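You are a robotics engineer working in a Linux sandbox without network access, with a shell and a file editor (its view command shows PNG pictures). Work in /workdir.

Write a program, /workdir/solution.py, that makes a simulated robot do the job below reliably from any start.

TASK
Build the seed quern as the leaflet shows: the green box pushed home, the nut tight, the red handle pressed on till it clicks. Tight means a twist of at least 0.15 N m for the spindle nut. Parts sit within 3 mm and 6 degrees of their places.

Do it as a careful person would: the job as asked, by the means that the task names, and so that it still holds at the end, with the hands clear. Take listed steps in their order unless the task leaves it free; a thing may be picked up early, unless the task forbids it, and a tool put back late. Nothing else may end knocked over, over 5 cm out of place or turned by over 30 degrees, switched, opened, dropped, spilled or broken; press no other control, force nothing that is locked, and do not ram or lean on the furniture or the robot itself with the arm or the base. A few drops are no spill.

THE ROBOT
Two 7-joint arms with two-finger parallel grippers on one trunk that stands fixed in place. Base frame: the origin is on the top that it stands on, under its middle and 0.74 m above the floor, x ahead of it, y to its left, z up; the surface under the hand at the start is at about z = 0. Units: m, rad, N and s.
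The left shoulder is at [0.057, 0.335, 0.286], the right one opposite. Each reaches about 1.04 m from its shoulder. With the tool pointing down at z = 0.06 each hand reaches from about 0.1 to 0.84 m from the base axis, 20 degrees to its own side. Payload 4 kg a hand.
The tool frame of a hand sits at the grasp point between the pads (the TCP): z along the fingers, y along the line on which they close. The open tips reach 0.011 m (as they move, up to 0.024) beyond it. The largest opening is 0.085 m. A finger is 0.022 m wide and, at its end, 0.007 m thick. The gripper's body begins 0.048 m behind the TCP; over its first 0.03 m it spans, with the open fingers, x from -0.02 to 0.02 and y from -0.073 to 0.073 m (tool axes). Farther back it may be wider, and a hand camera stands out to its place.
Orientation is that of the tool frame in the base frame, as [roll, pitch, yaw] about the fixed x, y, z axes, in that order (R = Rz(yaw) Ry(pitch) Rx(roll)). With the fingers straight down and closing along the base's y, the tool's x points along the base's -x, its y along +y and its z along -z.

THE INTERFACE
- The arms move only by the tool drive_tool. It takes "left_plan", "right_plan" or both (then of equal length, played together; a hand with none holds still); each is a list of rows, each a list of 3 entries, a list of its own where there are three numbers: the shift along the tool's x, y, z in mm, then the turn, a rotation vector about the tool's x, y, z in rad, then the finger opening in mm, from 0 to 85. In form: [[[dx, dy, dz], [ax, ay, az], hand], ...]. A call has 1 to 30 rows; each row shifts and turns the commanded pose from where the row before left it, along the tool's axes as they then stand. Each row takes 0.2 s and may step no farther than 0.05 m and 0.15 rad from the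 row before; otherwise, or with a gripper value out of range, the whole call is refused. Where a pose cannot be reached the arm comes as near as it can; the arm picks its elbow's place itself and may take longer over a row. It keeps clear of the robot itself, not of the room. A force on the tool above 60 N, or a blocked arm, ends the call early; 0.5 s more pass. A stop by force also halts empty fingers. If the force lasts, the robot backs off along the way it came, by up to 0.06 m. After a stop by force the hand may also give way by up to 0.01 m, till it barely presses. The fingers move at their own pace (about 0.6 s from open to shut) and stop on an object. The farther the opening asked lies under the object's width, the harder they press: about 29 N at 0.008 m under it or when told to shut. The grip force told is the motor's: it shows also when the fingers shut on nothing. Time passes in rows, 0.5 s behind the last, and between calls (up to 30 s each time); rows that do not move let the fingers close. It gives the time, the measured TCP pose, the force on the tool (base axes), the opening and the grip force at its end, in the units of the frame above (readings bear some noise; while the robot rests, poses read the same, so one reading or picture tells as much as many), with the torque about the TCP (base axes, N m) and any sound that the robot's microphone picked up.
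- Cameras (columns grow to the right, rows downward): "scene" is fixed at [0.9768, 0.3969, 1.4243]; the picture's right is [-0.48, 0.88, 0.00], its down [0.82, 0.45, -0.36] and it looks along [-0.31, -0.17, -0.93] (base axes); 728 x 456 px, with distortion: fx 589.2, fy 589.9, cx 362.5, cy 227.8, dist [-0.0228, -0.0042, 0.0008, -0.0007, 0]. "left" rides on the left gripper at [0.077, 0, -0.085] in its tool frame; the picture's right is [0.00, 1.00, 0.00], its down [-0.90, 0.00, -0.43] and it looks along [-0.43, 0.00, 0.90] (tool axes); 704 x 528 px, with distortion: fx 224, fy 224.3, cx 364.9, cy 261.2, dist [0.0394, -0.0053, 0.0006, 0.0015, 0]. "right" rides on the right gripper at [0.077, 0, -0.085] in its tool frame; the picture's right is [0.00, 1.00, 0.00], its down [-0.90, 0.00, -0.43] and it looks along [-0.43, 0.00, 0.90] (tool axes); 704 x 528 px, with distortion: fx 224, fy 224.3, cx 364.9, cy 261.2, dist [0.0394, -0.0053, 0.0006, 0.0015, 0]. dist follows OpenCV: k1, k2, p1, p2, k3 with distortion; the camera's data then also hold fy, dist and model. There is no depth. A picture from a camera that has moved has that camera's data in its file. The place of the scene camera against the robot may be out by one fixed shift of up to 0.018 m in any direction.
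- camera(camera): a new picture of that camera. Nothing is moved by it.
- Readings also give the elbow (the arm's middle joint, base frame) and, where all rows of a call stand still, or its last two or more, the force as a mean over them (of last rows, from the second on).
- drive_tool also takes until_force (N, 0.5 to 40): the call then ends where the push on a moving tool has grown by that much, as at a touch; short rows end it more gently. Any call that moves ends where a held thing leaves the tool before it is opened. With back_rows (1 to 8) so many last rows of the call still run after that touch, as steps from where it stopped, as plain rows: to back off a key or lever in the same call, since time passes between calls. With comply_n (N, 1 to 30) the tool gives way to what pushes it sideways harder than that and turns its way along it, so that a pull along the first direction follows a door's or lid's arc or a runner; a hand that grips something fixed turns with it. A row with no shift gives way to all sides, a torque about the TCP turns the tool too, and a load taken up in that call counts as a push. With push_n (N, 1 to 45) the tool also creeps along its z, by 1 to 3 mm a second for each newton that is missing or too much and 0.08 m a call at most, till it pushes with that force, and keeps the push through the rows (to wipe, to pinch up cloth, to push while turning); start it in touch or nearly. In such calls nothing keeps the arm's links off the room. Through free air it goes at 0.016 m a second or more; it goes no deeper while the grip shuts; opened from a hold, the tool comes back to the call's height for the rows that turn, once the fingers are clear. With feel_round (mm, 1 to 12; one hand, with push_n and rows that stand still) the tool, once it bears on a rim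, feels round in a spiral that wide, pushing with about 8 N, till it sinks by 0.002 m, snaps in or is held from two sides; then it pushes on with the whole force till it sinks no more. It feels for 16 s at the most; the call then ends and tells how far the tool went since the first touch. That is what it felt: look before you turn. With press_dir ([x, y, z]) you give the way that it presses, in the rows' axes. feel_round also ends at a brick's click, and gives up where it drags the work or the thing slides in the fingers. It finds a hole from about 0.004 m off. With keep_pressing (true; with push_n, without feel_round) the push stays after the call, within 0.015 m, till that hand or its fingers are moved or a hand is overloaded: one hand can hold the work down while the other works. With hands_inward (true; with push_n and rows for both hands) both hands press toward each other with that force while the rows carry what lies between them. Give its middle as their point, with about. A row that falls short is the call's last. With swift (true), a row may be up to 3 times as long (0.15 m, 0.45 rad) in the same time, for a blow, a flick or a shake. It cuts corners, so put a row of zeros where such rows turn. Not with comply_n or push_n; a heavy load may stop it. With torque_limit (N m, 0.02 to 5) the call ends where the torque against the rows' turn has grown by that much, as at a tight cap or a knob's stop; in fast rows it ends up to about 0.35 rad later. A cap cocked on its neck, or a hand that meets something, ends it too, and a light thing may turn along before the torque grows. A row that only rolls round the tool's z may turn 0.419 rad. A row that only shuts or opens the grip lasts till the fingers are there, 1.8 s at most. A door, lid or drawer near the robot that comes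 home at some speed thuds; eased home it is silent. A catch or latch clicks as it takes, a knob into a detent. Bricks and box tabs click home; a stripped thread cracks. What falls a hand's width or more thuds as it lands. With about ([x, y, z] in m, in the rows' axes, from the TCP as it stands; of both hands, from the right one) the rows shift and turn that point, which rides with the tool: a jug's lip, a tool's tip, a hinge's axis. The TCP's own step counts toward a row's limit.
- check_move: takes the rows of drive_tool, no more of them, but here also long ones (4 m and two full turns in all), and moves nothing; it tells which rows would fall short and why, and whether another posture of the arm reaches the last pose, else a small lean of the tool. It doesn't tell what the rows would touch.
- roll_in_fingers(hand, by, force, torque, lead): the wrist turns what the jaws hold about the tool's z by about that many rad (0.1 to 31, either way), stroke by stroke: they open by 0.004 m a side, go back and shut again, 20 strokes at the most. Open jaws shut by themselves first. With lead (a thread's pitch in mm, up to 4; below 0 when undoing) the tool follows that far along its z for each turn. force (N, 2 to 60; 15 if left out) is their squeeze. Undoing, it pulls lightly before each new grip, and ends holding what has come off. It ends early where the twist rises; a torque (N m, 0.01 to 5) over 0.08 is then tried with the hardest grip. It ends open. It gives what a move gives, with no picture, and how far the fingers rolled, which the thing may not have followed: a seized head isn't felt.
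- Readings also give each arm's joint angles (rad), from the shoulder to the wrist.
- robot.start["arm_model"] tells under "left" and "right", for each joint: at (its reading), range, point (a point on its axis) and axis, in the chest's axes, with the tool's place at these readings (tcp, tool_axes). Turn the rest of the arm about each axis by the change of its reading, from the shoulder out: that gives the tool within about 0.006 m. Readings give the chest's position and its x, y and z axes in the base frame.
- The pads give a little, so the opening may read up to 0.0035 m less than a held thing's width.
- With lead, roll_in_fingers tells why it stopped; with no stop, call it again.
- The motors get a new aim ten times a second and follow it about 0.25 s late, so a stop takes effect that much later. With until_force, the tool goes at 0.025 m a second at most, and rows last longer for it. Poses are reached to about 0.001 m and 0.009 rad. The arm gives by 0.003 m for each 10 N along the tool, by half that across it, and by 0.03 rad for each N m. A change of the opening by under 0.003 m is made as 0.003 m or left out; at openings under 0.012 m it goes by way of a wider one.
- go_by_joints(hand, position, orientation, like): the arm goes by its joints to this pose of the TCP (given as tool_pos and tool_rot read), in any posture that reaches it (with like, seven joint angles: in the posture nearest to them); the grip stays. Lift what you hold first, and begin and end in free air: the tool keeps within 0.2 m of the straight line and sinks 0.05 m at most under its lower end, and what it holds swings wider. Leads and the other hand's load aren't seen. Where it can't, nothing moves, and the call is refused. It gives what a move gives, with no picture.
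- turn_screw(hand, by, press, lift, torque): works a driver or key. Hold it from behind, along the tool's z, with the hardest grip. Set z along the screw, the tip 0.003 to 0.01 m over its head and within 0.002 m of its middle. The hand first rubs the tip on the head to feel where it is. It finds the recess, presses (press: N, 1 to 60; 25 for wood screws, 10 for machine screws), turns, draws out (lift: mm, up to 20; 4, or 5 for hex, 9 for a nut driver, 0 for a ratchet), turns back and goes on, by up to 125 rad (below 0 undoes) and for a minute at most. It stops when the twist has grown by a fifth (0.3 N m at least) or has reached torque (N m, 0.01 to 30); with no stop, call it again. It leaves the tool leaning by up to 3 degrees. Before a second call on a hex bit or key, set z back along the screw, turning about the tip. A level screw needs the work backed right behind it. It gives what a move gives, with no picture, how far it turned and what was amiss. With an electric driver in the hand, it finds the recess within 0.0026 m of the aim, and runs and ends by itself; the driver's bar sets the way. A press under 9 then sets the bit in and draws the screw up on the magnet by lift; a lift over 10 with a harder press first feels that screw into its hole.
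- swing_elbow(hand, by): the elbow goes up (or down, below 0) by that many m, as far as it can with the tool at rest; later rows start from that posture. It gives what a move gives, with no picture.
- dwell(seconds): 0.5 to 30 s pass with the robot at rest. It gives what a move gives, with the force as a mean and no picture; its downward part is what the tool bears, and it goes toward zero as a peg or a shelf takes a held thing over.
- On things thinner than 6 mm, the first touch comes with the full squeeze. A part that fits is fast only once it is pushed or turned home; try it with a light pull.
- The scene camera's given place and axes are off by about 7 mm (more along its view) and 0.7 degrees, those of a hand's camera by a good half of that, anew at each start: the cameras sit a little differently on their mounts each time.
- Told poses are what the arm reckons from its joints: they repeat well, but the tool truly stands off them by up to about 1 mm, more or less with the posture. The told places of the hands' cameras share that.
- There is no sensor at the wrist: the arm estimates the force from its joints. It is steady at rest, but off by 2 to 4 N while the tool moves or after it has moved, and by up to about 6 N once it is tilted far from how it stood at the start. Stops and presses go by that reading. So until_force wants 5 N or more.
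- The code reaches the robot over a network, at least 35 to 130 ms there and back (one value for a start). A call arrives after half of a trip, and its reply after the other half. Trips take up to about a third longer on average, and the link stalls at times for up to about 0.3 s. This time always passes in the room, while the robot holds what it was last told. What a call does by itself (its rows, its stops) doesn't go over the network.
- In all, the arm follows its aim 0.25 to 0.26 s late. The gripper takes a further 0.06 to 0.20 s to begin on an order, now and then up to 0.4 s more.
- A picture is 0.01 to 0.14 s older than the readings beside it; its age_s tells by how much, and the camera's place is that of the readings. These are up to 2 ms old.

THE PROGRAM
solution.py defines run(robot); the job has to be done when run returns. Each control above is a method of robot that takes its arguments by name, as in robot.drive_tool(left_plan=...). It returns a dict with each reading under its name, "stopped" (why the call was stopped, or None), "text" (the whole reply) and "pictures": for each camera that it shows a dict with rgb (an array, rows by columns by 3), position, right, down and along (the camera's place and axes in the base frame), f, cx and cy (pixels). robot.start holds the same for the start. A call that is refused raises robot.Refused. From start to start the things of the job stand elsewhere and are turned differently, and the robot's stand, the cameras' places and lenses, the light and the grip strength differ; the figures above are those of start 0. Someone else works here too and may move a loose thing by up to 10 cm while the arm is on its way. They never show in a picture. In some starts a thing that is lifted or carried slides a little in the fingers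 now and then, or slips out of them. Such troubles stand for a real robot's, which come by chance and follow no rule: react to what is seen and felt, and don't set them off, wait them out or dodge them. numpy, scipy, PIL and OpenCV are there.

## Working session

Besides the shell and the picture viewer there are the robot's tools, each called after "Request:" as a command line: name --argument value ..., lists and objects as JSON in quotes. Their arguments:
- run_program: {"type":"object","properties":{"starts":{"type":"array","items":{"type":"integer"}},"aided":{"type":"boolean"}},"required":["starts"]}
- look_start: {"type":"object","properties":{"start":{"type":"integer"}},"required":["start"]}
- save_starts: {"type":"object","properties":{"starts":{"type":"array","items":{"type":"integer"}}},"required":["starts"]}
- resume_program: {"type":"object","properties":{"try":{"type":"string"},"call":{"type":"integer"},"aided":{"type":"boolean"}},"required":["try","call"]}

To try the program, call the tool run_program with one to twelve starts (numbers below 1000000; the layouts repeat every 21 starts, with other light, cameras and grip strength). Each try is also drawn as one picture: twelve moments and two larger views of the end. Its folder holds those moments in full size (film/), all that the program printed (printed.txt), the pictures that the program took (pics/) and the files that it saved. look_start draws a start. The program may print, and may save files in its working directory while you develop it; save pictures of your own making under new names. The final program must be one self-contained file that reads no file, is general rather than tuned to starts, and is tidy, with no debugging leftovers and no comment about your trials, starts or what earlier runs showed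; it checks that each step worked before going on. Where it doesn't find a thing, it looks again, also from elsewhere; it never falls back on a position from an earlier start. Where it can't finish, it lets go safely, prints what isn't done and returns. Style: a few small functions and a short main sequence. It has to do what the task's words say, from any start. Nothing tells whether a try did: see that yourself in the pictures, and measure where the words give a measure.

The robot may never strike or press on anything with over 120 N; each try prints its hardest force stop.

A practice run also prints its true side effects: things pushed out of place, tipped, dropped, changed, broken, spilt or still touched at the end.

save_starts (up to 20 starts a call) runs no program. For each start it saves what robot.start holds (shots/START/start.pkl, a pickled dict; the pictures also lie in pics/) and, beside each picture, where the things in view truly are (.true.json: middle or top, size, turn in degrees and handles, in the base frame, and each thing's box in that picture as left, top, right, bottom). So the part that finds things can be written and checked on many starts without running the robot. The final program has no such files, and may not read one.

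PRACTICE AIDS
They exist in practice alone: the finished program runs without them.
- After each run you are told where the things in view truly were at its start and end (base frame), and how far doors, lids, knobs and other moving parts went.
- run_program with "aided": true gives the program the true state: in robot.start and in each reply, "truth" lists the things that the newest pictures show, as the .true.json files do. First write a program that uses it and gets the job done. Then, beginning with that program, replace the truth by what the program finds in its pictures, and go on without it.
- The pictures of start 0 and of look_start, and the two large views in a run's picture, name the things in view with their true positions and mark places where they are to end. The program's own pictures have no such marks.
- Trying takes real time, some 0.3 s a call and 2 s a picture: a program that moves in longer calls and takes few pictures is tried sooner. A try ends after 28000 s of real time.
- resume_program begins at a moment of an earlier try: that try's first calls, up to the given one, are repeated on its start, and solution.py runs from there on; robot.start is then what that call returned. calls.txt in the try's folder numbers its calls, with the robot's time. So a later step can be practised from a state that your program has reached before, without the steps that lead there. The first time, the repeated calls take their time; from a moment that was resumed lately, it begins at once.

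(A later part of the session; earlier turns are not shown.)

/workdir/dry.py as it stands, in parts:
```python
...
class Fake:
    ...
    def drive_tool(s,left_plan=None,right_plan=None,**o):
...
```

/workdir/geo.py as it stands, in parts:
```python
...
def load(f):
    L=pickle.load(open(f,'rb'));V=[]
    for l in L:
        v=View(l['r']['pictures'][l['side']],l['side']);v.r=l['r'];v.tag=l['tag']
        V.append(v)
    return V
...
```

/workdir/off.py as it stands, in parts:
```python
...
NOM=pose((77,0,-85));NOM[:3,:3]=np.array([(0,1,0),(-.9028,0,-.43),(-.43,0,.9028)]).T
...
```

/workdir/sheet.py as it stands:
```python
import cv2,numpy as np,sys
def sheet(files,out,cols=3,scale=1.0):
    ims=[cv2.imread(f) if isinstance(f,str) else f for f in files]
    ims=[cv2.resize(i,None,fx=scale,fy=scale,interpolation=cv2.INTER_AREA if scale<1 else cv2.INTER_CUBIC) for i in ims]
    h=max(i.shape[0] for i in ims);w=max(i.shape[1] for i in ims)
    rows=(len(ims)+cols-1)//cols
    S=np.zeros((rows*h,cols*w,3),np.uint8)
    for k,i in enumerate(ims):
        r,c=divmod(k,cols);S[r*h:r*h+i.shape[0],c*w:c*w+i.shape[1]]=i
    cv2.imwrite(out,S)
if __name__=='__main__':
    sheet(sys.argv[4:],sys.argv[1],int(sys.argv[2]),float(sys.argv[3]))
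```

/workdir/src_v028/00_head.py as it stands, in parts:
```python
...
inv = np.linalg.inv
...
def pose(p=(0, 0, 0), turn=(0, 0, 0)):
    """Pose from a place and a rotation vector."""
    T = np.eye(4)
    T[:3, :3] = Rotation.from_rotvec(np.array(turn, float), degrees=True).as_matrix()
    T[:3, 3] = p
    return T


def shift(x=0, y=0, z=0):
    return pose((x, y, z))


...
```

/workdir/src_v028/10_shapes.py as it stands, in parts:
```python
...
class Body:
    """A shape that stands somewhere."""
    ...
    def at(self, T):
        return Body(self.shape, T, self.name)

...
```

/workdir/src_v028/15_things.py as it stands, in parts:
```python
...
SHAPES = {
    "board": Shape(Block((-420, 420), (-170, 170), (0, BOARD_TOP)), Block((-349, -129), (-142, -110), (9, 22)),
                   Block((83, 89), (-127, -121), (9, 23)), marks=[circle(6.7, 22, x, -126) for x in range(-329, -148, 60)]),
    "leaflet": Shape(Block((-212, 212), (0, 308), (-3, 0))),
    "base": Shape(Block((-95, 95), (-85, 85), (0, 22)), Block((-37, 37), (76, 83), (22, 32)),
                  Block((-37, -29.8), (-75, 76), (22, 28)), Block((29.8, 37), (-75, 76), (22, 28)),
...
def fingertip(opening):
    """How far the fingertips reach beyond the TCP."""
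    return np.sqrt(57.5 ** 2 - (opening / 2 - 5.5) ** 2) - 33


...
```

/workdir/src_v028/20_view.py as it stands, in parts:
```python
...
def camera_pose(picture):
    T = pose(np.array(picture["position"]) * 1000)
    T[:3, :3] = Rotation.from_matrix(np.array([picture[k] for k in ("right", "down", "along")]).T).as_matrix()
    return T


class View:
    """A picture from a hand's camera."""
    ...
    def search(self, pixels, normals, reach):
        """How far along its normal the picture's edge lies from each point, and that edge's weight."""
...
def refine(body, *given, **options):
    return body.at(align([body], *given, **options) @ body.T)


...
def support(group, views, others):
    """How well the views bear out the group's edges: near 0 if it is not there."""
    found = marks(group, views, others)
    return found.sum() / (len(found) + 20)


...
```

View /workdir/v/s116.png

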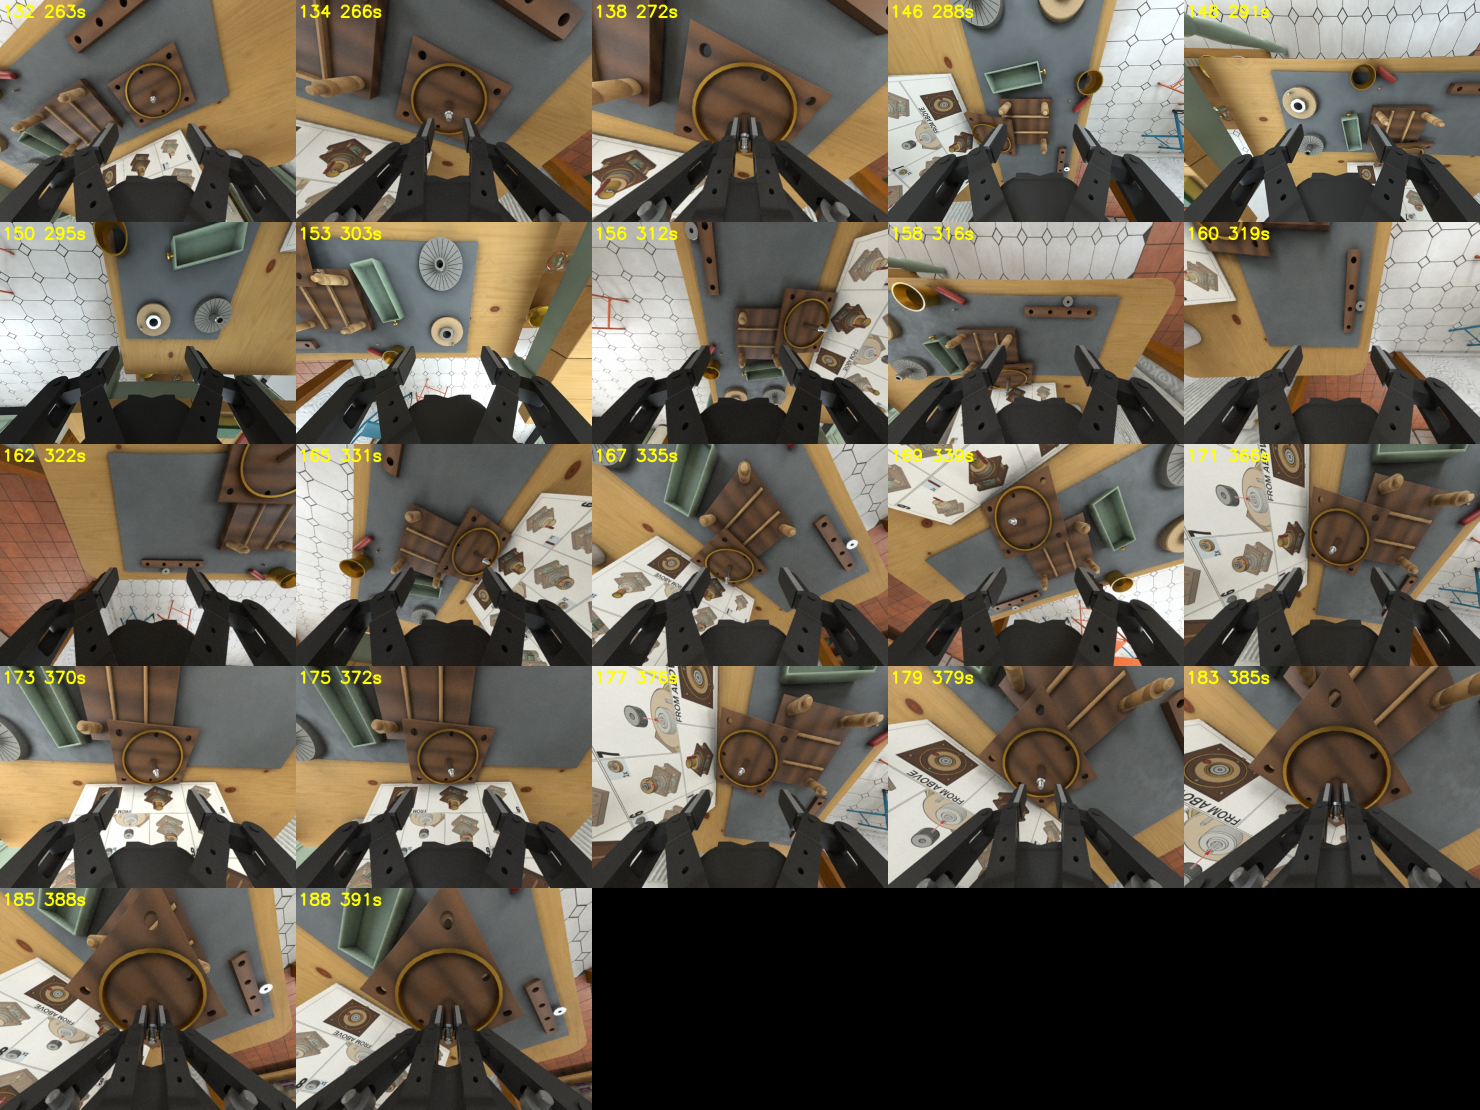

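```bash
cd /workdir && cat > strip.py <<'E'
import glob,sys,cv2
from sheet import sheet
def pics(d):
    fs=sorted((f for f in glob.glob(f'runs/{d}/pics/*.png') if not f.split('/')[-1].startswith('000')),key=lambda f:int(f.split('/')[-1].split('_')[0]))
    calls=[(int(l.split()[0]),float(l.split()[1])) for l in open(f'runs/{d}/calls.txt') if 'camera' in l]
    return [(c,t,f) for f,(c,t) in zip(fs,calls)]
def strip(items,out,cols=5,scale=.42):
    ims=[]
    for d,c in items:
        for k,t,f in pics(d):
            if k==c:
                im=cv2.imread(f);cv2.putText(im,f"{d[-3:]} {c} {t:.0f}s",(5,40),0,1.3,(0,255,255),3);ims.append(im)
    sheet(ims,out,cols,scale)
E
for s in 114 116 119 120; do echo == $s; grep -n "go_by_joints" runs/028_start$s/calls.txt | awk '{printf "%s@%s ", $1,$2}'; echo; grep -c roll runs/028_start$s/calls.txt; grep roll runs/028_start$s/calls.txt | awk '{printf "%s ", $1}'; echo; done; grep -h "slipped" runs/0[12]*_start*/log.txt | grep TROUBLE | sed 's/^[^ ]* //' | sort | uniq -c
```

```text
== 114
1:1@7.5 2:2@15.2 210:210@404.2 211:211@405.8 
7
369 371 373 375 377 379 381 
== 116
1:1@7.8 2:2@15.4 143:143@282.9 144:144@284.5 288:288@572.6 289:289@573.5 332:332@657.5 333:333@659.1 
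7
381 383 385 387 389 391 393 
== 119
1:1@7.8 2:2@15.4 228:228@420.7 229:229@422.4 
7
277 279 281 283 285 287 289 
== 120
1:1@7.7 2:2@15.3 217:217@420.0 218:218@421.2 251:251@487.2 252:252@488.0 295:295@572.8 296:296@574.2 
7
343 345 347 349 351 353 355 
      4 TROUBLE the bed stone slipped out of the fingers
      2 TROUBLE the box slipped out of the fingers
      3 TROUBLE the deck slipped out of the fingers
      3 TROUBLE the handle slipped out of the fingers
      1 TROUBLE the hopper slipped out of the fingers
      2 TROUBLE the pillar slipped out of the fingers
      2 TROUBLE the runner slipped out of the fingers
```

```bash
cd /workdir && python3 - <<'E'
import cv2,glob
from sheet import sheet
ims=[]
for s in (117,120,123):
    im=cv2.imread(f'runs/028_start{s}/film.png'); ims.append(im[600:])
sheet(ims,'v/ends.png',1,1.0)
E
```

```text
(no output)
```

View /workdir/v/ends.png

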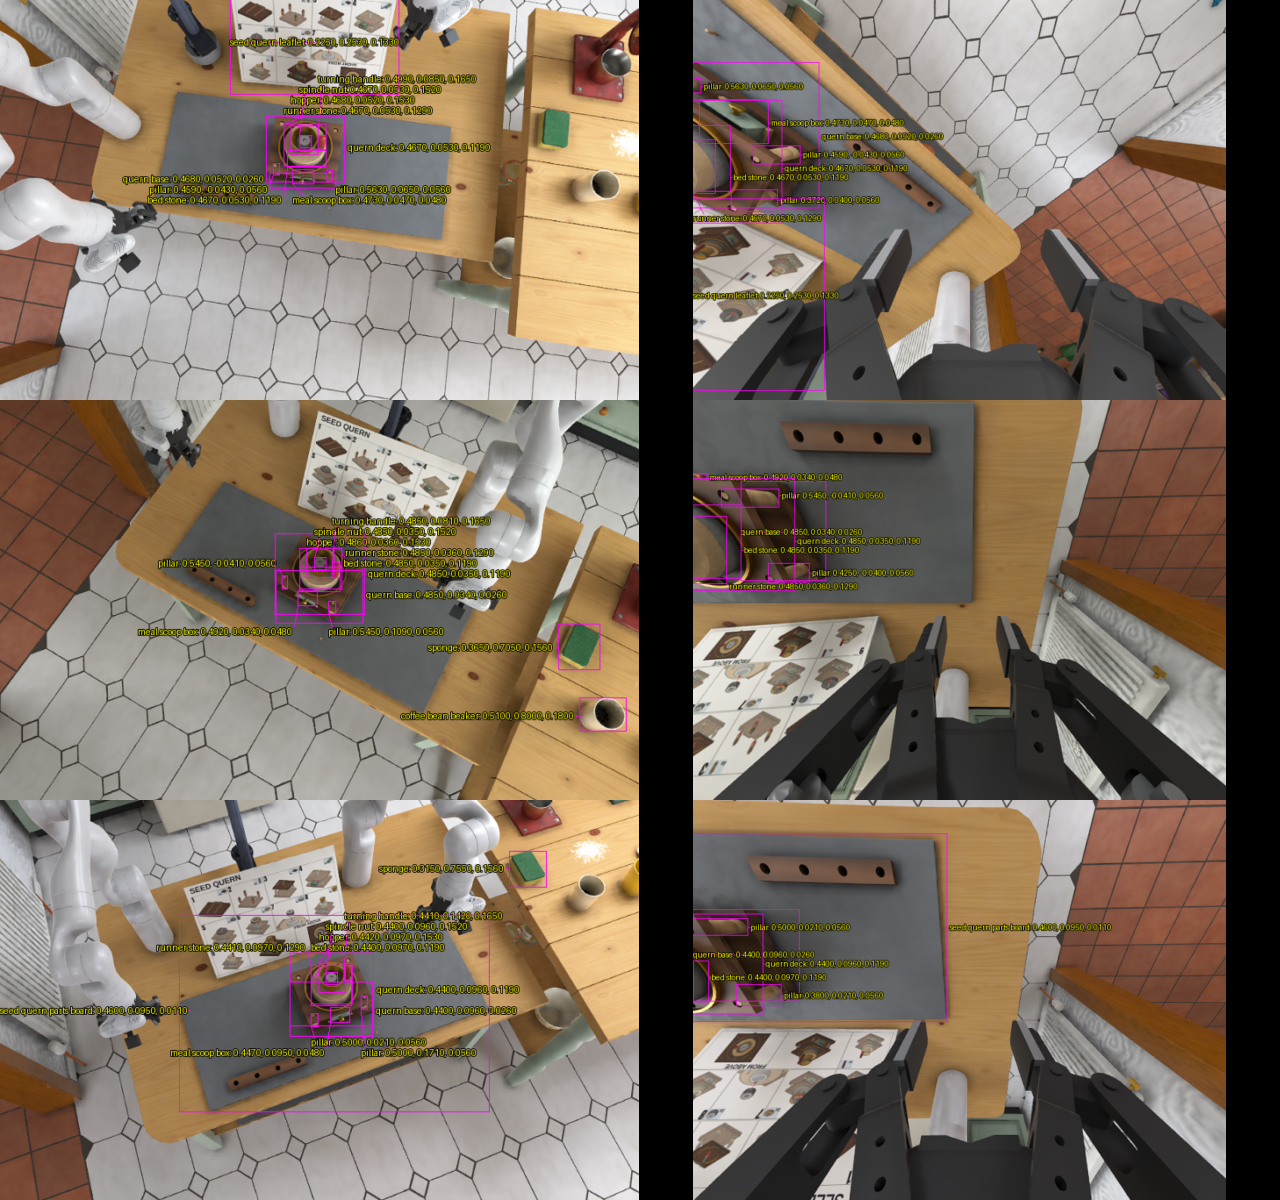

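```bash
cd /workdir && for x in "116 275 289" "116 320 333" "119 215 229" "120 205 218" "120 238 252" "120 283 296"; do set -- $x; echo "== $1: $(awk -v a=$2 -v b=$3 '$1>=a && $1<=b {printf "%s:%s:%s ", $1,$2,substr($4,1,3)}' runs/028_start$1/calls.txt)"; done
python3 - <<'E'
from strip import *
it=[]
for s,c in ((116,288),(116,332),(119,228),(120,217),(120,251),(120,295)):
    d=f'028_start{s}'; cs=[k for k,t,f in pics(d) if k<c][-3:]+[k for k,t,f in pics(d) if k>c][:1]
    it+=[(d,k) for k in cs]
strip(it,'v/nut.png',4,.48)
E
```

```text
== 116: 275:547.1:cam 276:556.8:dri 277:556.8:cam 278:558.7:dri 279:559.6:dri 280:561.0:dri 281:561.1:cam 282:564.9:dri 283:564.9:cam 284:566.4:dri 285:567.5:dri 286:569.1:dri 287:571.8:dri 288:572.6:go_ 289:573.5:go_ 
== 116: 320:641.9:dri 321:641.9:cam 322:645.3:dri 323:645.4:cam 324:647.0:dri 325:648.2:dri 326:649.3:dri 327:649.4:cam 328:651.3:dri 329:652.4:dri 330:654.0:dri 331:656.5:dri 332:657.5:go_ 333:659.1:go_ 
== 119: 215:398.2:cam 216:401.1:dri 217:401.1:cam 218:404.9:dri 219:404.9:cam 220:408.5:dri 221:408.6:cam 222:410.2:dri 223:411.4:dri 224:412.7:dri 225:413.1:dri 226:416.6:dri 227:417.8:dri 228:420.7:go_ 229:422.4:go_ 
== 120: 205:396.1:cam 206:397.8:dri 207:398.9:dri 208:398.9:cam 209:400.7:dri 210:404.9:dri 211:406.2:dri 212:407.8:dri 213:407.9:cam 214:413.7:dri 215:416.5:dri 216:417.7:dri 217:420.0:go_ 218:421.2:go_ 
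== 120: 238:466.6:cam 239:470.4:dri 240:470.4:cam 241:474.5:dri 242:474.6:cam 243:476.4:dri 244:477.6:dri 245:478.8:dri 246:478.8:cam 247:481.1:dri 248:482.3:dri 249:484.0:dri 250:486.4:dri 251:487.2:go_ 252:488.0:go_ 
== 120: 283:556.3:dri 284:556.4:cam 285:560.2:dri 286:560.3:cam 287:561.9:dri 288:563.1:dri 289:564.3:dri 290:564.3:cam 291:566.5:dri 292:567.6:dri 293:569.2:dri 294:571.7:dri 295:572.8:go_ 296:574.2:go_ 
```

View /workdir/v/nut.png

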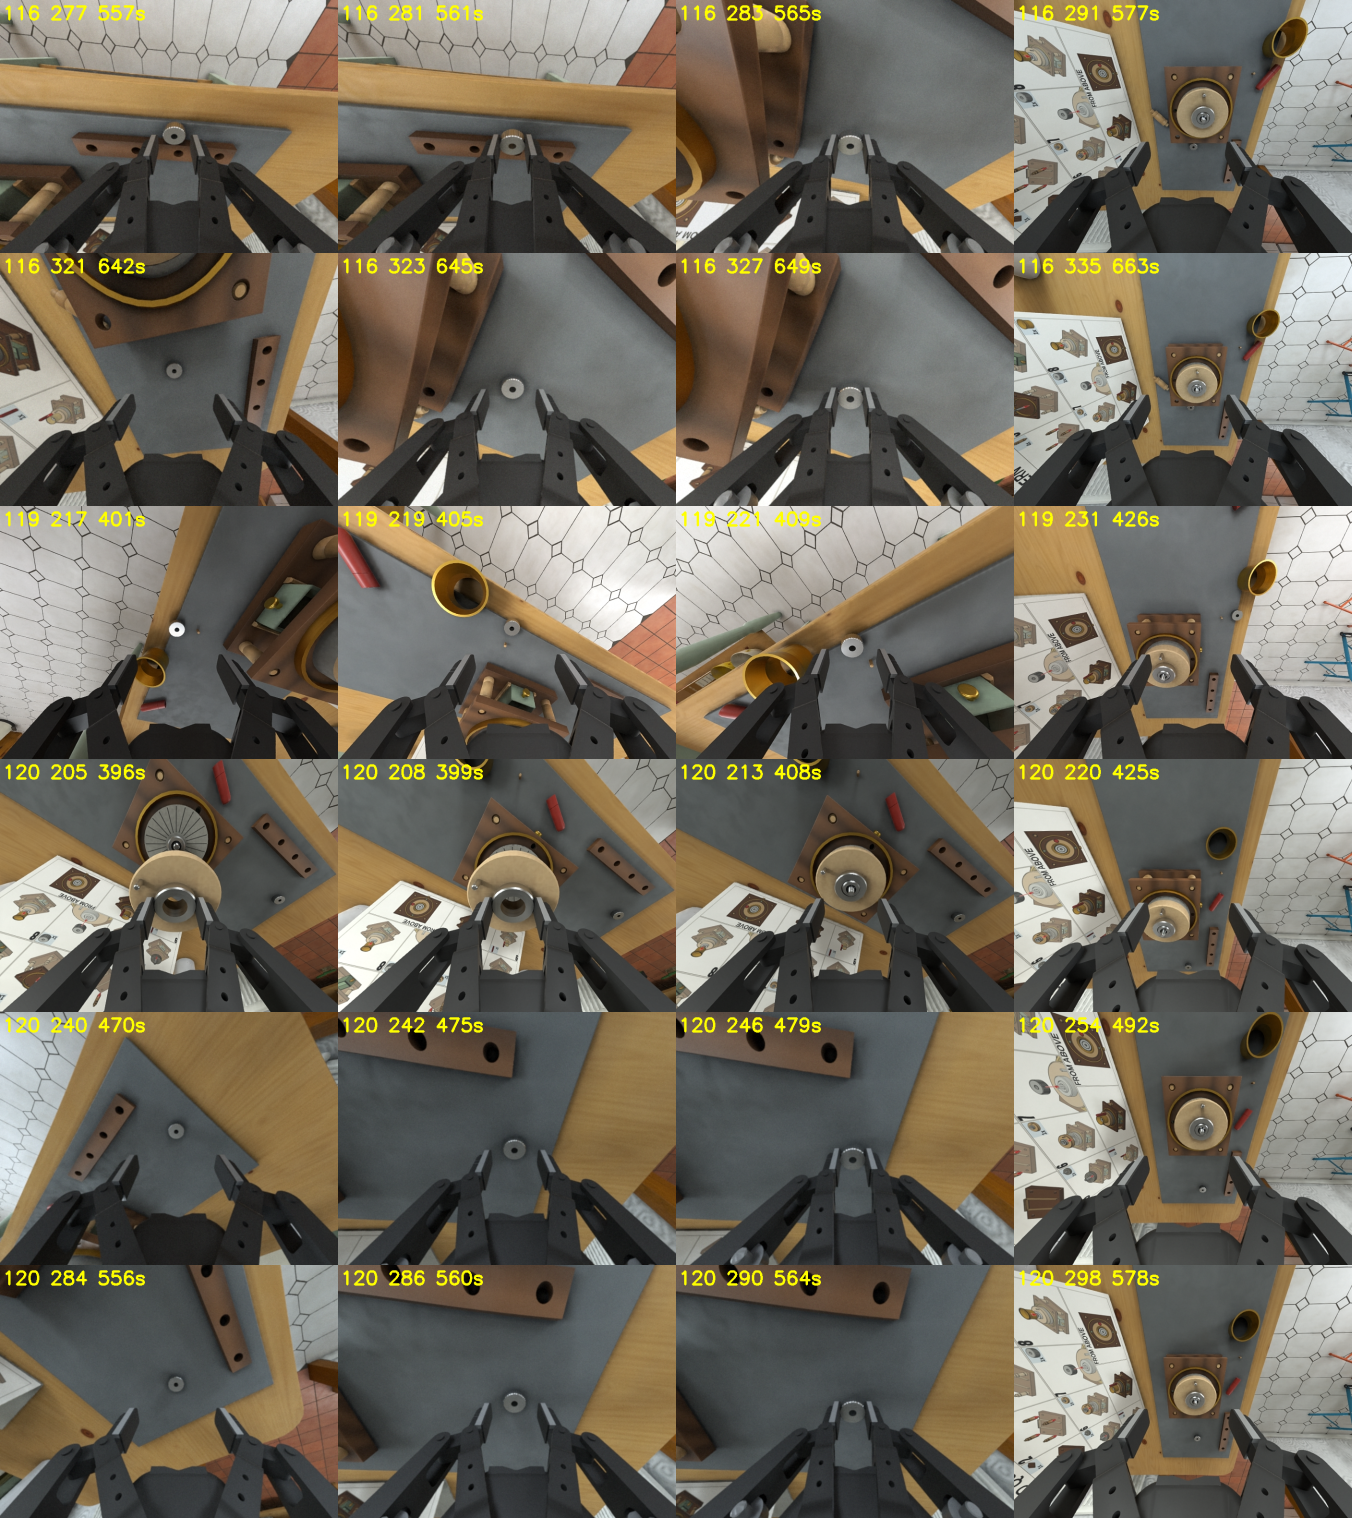

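```bash
cd /workdir && cat > solution.py <<'E'
def run(robot):
    s = robot.start
    print({k: s[k] for k in s if k.startswith("right") and "joint" not in k})
    rows = [[[0, 0, 20 / 7], [0, 0, 0], 20.0]] * 7 + [[[0, 0, 0], [0, 0, 0], 20.0]]
    r = robot.drive_tool(right_plan=rows, until_force=8)
    print([l for l in r["text"].splitlines() if not l.startswith(("left", "chest"))], r["stopped"])
E
grep -h "held nut" runs/0[12]*_start*/log.txt | awk '{print $4, $5}' | python3 -c "
import sys,re
v=[]
for l in sys.stdin:
    a=[float(x) for x in re.findall(r'-?\d+\.\d+',l)]
    if len(a)>2: v.append(max(a))
import numpy as np; print(len(v),np.sort(v)[:30])"
for n in pillar deck box bed runner hopper handle; do echo $n $(grep -h "held $n" runs/0{19,20,26}_start*/log.txt | python3 -c "
import sys,re
v=[]
for l in sys.stdin:
    a=[float(x) for x in re.search(r'\[(.*?)\]',l).group(1).split(',')]
    v.append(max(a))
import numpy as np; print(len(v),np.sort(v)[:10])"); done
```

```text
167 [0.48 0.48 0.48 0.48 0.49 0.5  0.51 0.51 0.51 0.51 0.51 0.51 0.51 0.51
 0.51 0.51 0.52 0.52 0.52 0.52 0.52 0.52 0.52 0.52 0.52 0.52 0.53 0.53
 0.53 0.53]
pillar 469 [0.33 0.36 0.37 0.38 0.39 0.4 0.4 0.4 0.4 0.4 ]
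deck 108 [0.64 0.66 0.67 0.68 0.68 0.69 0.69 0.69 0.69 0.69]
box 74 [0.16 0.26 0.49 0.5 0.5 0.51 0.51 0.51 0.52 0.52]
bed 130 [0.56 0.56 0.56 0.57 0.57 0.57 0.58 0.58 0.58 0.59]
runner 110 [0.63 0.66 0.66 0.67 0.67 0.68 0.68 0.68 0.68 0.68]
hopper 108 [0.64 0.64 0.66 0.66 0.66 0.67 0.67 0.67 0.67 0.68]
handle 186 [0.32 0.35 0.35 0.36 0.37 0.37 0.37 0.38 0.38 0.38]
```

Request:
resume_program --try "028_start120" --call 246

```text
start 120: the program ran to its end; ended at 481 s after 1 calls; force stops 0; side effects: sq nut is still touched; picture: runs/029_start120/film.png
truly, at the start (base frame, m): quern base middle [0.484, 0.034, 0.026], turned 90.0 degrees; pillar middle [0.685, 0.216, 0.036], turned 175.0 degrees; pillar middle [0.666, -0.107, 0.045], turned 2.0 degrees; pillar middle [0.686, 0.062, 0.036], turned -94.0 degrees; pillar middle [0.669, -0.34, 0.045], turned -35.0 degrees; meal scoop box middle [0.447, 0.194, 0.026], turned 90.0 degrees; quern deck middle [0.45, -0.201, 0.047], turned 90.0 degrees; bed stone middle [0.417, 0.342, 0.036], turned -127.0 degrees; runner stone middle [0.592, 0.312, 0.027], turned -13.0 degrees; hopper middle [0.609, 0.199, 0.031], turned 90.0 degrees; spindle nut middle [0.533, -0.329, 0.016], turned 82.0 degrees; turning handle middle [0.625, 0.019, 0.018], turned -117.0 degrees; seed quern parts board middle [0.504, 0.034, 0.011], turned 90.0 degrees; seed quern leaflet middle [0.181, 0.054, 0.133], turned 95.0 degrees
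truly, at the end (base frame, m): quern base middle [0.484, 0.034, 0.026], turned 90.0 degrees; pillar middle [0.544, 0.109, 0.056], turned 158.0 degrees; pillar middle [0.425, -0.04, 0.056], turned 29.0 degrees; pillar middle [0.424, 0.109, 0.056], turned -95.0 degrees; pillar middle [0.545, -0.04, 0.056], turned 4.0 degrees; meal scoop box middle [0.491, 0.034, 0.048], turned 90.0 degrees; quern deck middle [0.484, 0.035, 0.119], turned 90.0 degrees; bed stone middle [0.485, 0.035, 0.119], turned -174.0 degrees; runner stone middle [0.484, 0.036, 0.129], turned 90.0 degrees; hopper middle [0.609, 0.199, 0.031], turned 90.0 degrees; spindle nut middle [0.533, -0.329, 0.016], turned 82.0 degrees; turning handle middle [0.623, 0.02, 0.018], turned 155.0 degrees; seed quern parts board middle [0.504, 0.034, 0.011], turned 90.0 degrees; sponge middle [0.365, 0.705, 0.156]; coffee bean beaker middle [0.51, 0.8, 0.18], turned -90.0 degrees
{'right_tool_pos': [0.5332, -0.3293, 0.0547], 'right_tool_rot': [3.14, 0.0, 0.122], 'right_ft_force': [-1.0, -0.9, -1.3], 'right_moment': [0.14, -0.24, -0.02], 'right_finger_gap': 0.0288, 'right_grasp_force': 23.2, 'right_elbow': [0.333, -0.3401, 0.606]}
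['t: 481.0', 'right_tool_pos: [0.533, -0.3291, 0.035]', 'right_tool_rot: [3.14, 0.0, 0.122]', 'right_ft_force: [-0.5, -1.5, -0.1]', 'right_moment: [0.29, -0.07, 0.19]', 'right_finger_gap: 0.0288', 'right_grasp_force: 22.6', 'right_joint angles: [-0.016, 0.744, -0.026, 1.754, 0.033, 0.646, 0.094]', 'right_elbow: [0.3452, -0.3402, 0.596]', "right joints allow a turn about the tool's z of: [4.014, -3.84]"] None
```

```bash
cd /workdir && cat > /tmp/t.py <<'E'
from off import *
from strip import pics
for d,c in (('028_start120',246),('028_start120',290),('028_start116',327),('028_start116',281),('028_start116',283)):
    f=[f for k,t,f in pics(d) if k==c][0]
    pic=json.load(open(f[:-4]+'.json'));pic['rgb']=cv2.imread(f)[...,::-1]
    arm=types.SimpleNamespace(side='right',mount=NOM.copy(),gap=29,tool=camera_pose(pic)@inv(NOM))
    v=View(pic,arm)
    T=arm.tool@shift(z=fingertip(30)-4+7)@pose(turn=(180,0,0))
    nut=Body(SHAPES['nut'],T,'nut')
    best=max(((support([b],[v],[]),b) for b in [refine(nut.at(pose((x,y,0))@T),[v],[],(3,3,2,3,3,1),(6,4,3,2,1.5,1.5)) for x in(-3,0,3) for y in (-3,0,3)]),key=lambda a:a[0])
    print(d,c,round(best[0],2),arm.tool[:3,3].round(),(inv(T)@best[1].T)[:3,3].round(1))
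E
PYTHONPATH=. python3 /tmp/t.py; for f in runs/0[12]*_start*/log.txt; do n=$(grep -c "TROUBLE.*slipped" $f); [ $n -gt 0 ] && echo $f $(grep "TROUBLE.*slipped" $f | awk '{print $1,$4}'); done; grep -h -B1 -A0 "left the tool" runs/026_*/replies.txt | cut -c1-420 | head -8
```

```text
runs/017_start3/log.txt 146/53 pillar 411/207 deck
runs/018_start47/log.txt 835/373 handle
runs/018_start56/log.txt 296/144 box 424/193 box 614/273 bed
runs/018_start58/log.txt 263/125 deck 380/170 deck 652/298 bed 1024/419 hopper
runs/019_start75/log.txt 532/250 bed 663/315 runner
runs/020_start70/log.txt 572/301 runner
runs/020_start77/log.txt 187/85 pillar
runs/020_start80/log.txt 411/206 bed 831/351 handle 950/404 handleTraceback (most recent call last):
  File "/tmp/t.py", line 1, in <module>
    from off import *
  File "/workdir/off.py", line 3, in <module>
    from sheet import sheet
  File "/workdir/sheet.py", line 1, in <module>
    import cv2,numpy as np,sys
ModuleNotFoundError: No module named 'cv2'
```

```bash
cd /workdir && cp /tmp/t.py t_nut.py && python3 t_nut.py; grep -h "left the tool" runs/0[12]*_start*/replies.txt | cut -c1-380 | head -8
```

```text
028_start120 246 0.45 [ 532. -330.   55.] [ 1.5 -1.6 -0.6]
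028_start120 290 0.45 [ 519. -284.   55.] [ 1.5 -1.5 -0.7]
028_start116 327 0.54 [ 477. -127.   57.] [ 4.   1.1 -0.4]
028_start116 281 0.65 [ 663. -231.   56.] [ 4.   1.1 -2.3]
028_start116 283 0.54 [ 479. -126.   66.] [ 4.   1.2 -2.4]
53 drive_tool {'right_plan': 17} t: 137.3 | tool_pos: [0.3948,-0.1497,0.1604] | tool_rot: [3.138,-0.002,0.625] | ft_force: [0.0,0.0,1.4] | moment: [0.04,-0.19,0.09] | finger_gap: 0.012 | grasp_force: 0.0 | joint angles: [0.079,0.417,-0.555,1.934,0.29,0.867,-0.161] | elbow: [0.227,-0.3231,0.672] | stopped in row 12 (right hand): the held thing left the tool; the commanded pose i
53 drive_tool {'right_plan': 23} t: 146.3 | tool_pos: [0.3517,-0.1244,0.1495] | tool_rot: [3.134,-0.002,0.703] | ft_force: [0.3,-0.8,1.0] | moment: [0.27,-0.1,0.28] | finger_gap: 0.012 | grasp_force: 0.0 | joint angles: [0.169,0.396,-0.585,2.021,0.311,0.806,-0.232] | elbow: [0.218,-0.3091,0.6751] | stopped in row 20 (right hand): the held thing left the tool; the commanded pose
207 drive_tool {'right_plan': 16} t: 410.7 | tool_pos: [0.4749,-0.1992,0.1637] | tool_rot: [3.136,-0.005,-0.383] | ft_force: [1.0,-0.7,2.5] | moment: [0.21,0.09,0.09] | finger_gap: 0.0036 | grasp_force: 0.2 | joint angles: [0.239,0.459,-0.096,1.766,0.061,0.92,-0.745] | elbow: [0.2419,-0.291,0.663] | heard: thud | stopped in row 6 (right hand): the held thing left the tool; the 
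373 drive_tool {'left_plan': 30} t: 835.4 | tool_pos: [0.6038,0.1504,0.2071] | tool_rot: [3.053,-0.127,-0.969] | ft_force: [1.2,-0.5,0.7] | moment: [0.06,-0.11,-0.14] | finger_gap: 0.0071 | grasp_force: 0.1 | joint angles: [0.005,0.721,-0.452,1.215,0.157,1.21,0.574] | elbow: [0.336,0.335,0.604] | heard: thud | stopped in row 12 (left hand): the held thing left the tool; the com
144 drive_tool {'left_plan': 5} t: 296.4 | tool_pos: [0.4995,0.2351,0.0772] | tool_rot: [3.139,0.003,0.003] | ft_force: [1.2,1.5,-3.5] | moment: [-0.34,0.07,-0.14] | finger_gap: 0.0 | grasp_force: 31.0 | joint angles: [-0.138,0.702,-0.527,1.798,0.478,0.775,-0.639] | elbow: [0.3261,0.373,0.609] | stopped in row 5 (left hand): the held thing left the tool; the commanded pose is n
193 drive_tool {'left_plan': 26} t: 424.3 | tool_pos: [0.5114,0.181,0.2393] | tool_rot: [-3.138,-0.047,0.022] | ft_force: [-0.7,1.3,-1.8] | moment: [-0.28,-0.22,-0.05] | finger_gap: 0.0 | grasp_force: 31.2 | joint angles: [0.29,0.422,-0.056,1.545,0.047,1.131,-0.382] | elbow: [0.2267,0.286,0.6699] | heard: thud | stopped in row 10 (left hand): the held thing left the tool; the c
273 drive_tool {'left_plan': 18} t: 613.9 | tool_pos: [0.4248,0.2246,0.2036] | tool_rot: [-3.14,-0.003,-0.316] | ft_force: [1.5,2.6,-3.9] | moment: [-0.36,0.23,-0.13] | finger_gap: 0.0161 | grasp_force: 0.0 | joint angles: [0.086,0.298,-0.246,1.876,0.091,0.974,-0.058] | elbow: [0.1819,0.3251,0.6882] | heard: thud | stopped in row 11 (left hand): the held thing left the tool; th
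125 drive_tool {'right_plan': 17} t: 262.9 | tool_pos: [0.4604,-0.3749,0.1617] | tool_rot: [3.14,-0.005,-0.133] | ft_force: [-0.5,-2.0,-0.1] | moment: [0.35,0.01,0.14] | finger_gap: 0.0035 | grasp_force: 0.1 | joint angles: [-0.52,0.461,-0.564,1.864,0.311,0.899,-0.325] | elbow: [0.2171,-0.4269,0.6639] | stopped in row 4 (right hand): the held thing left the tool; the commanded 
```

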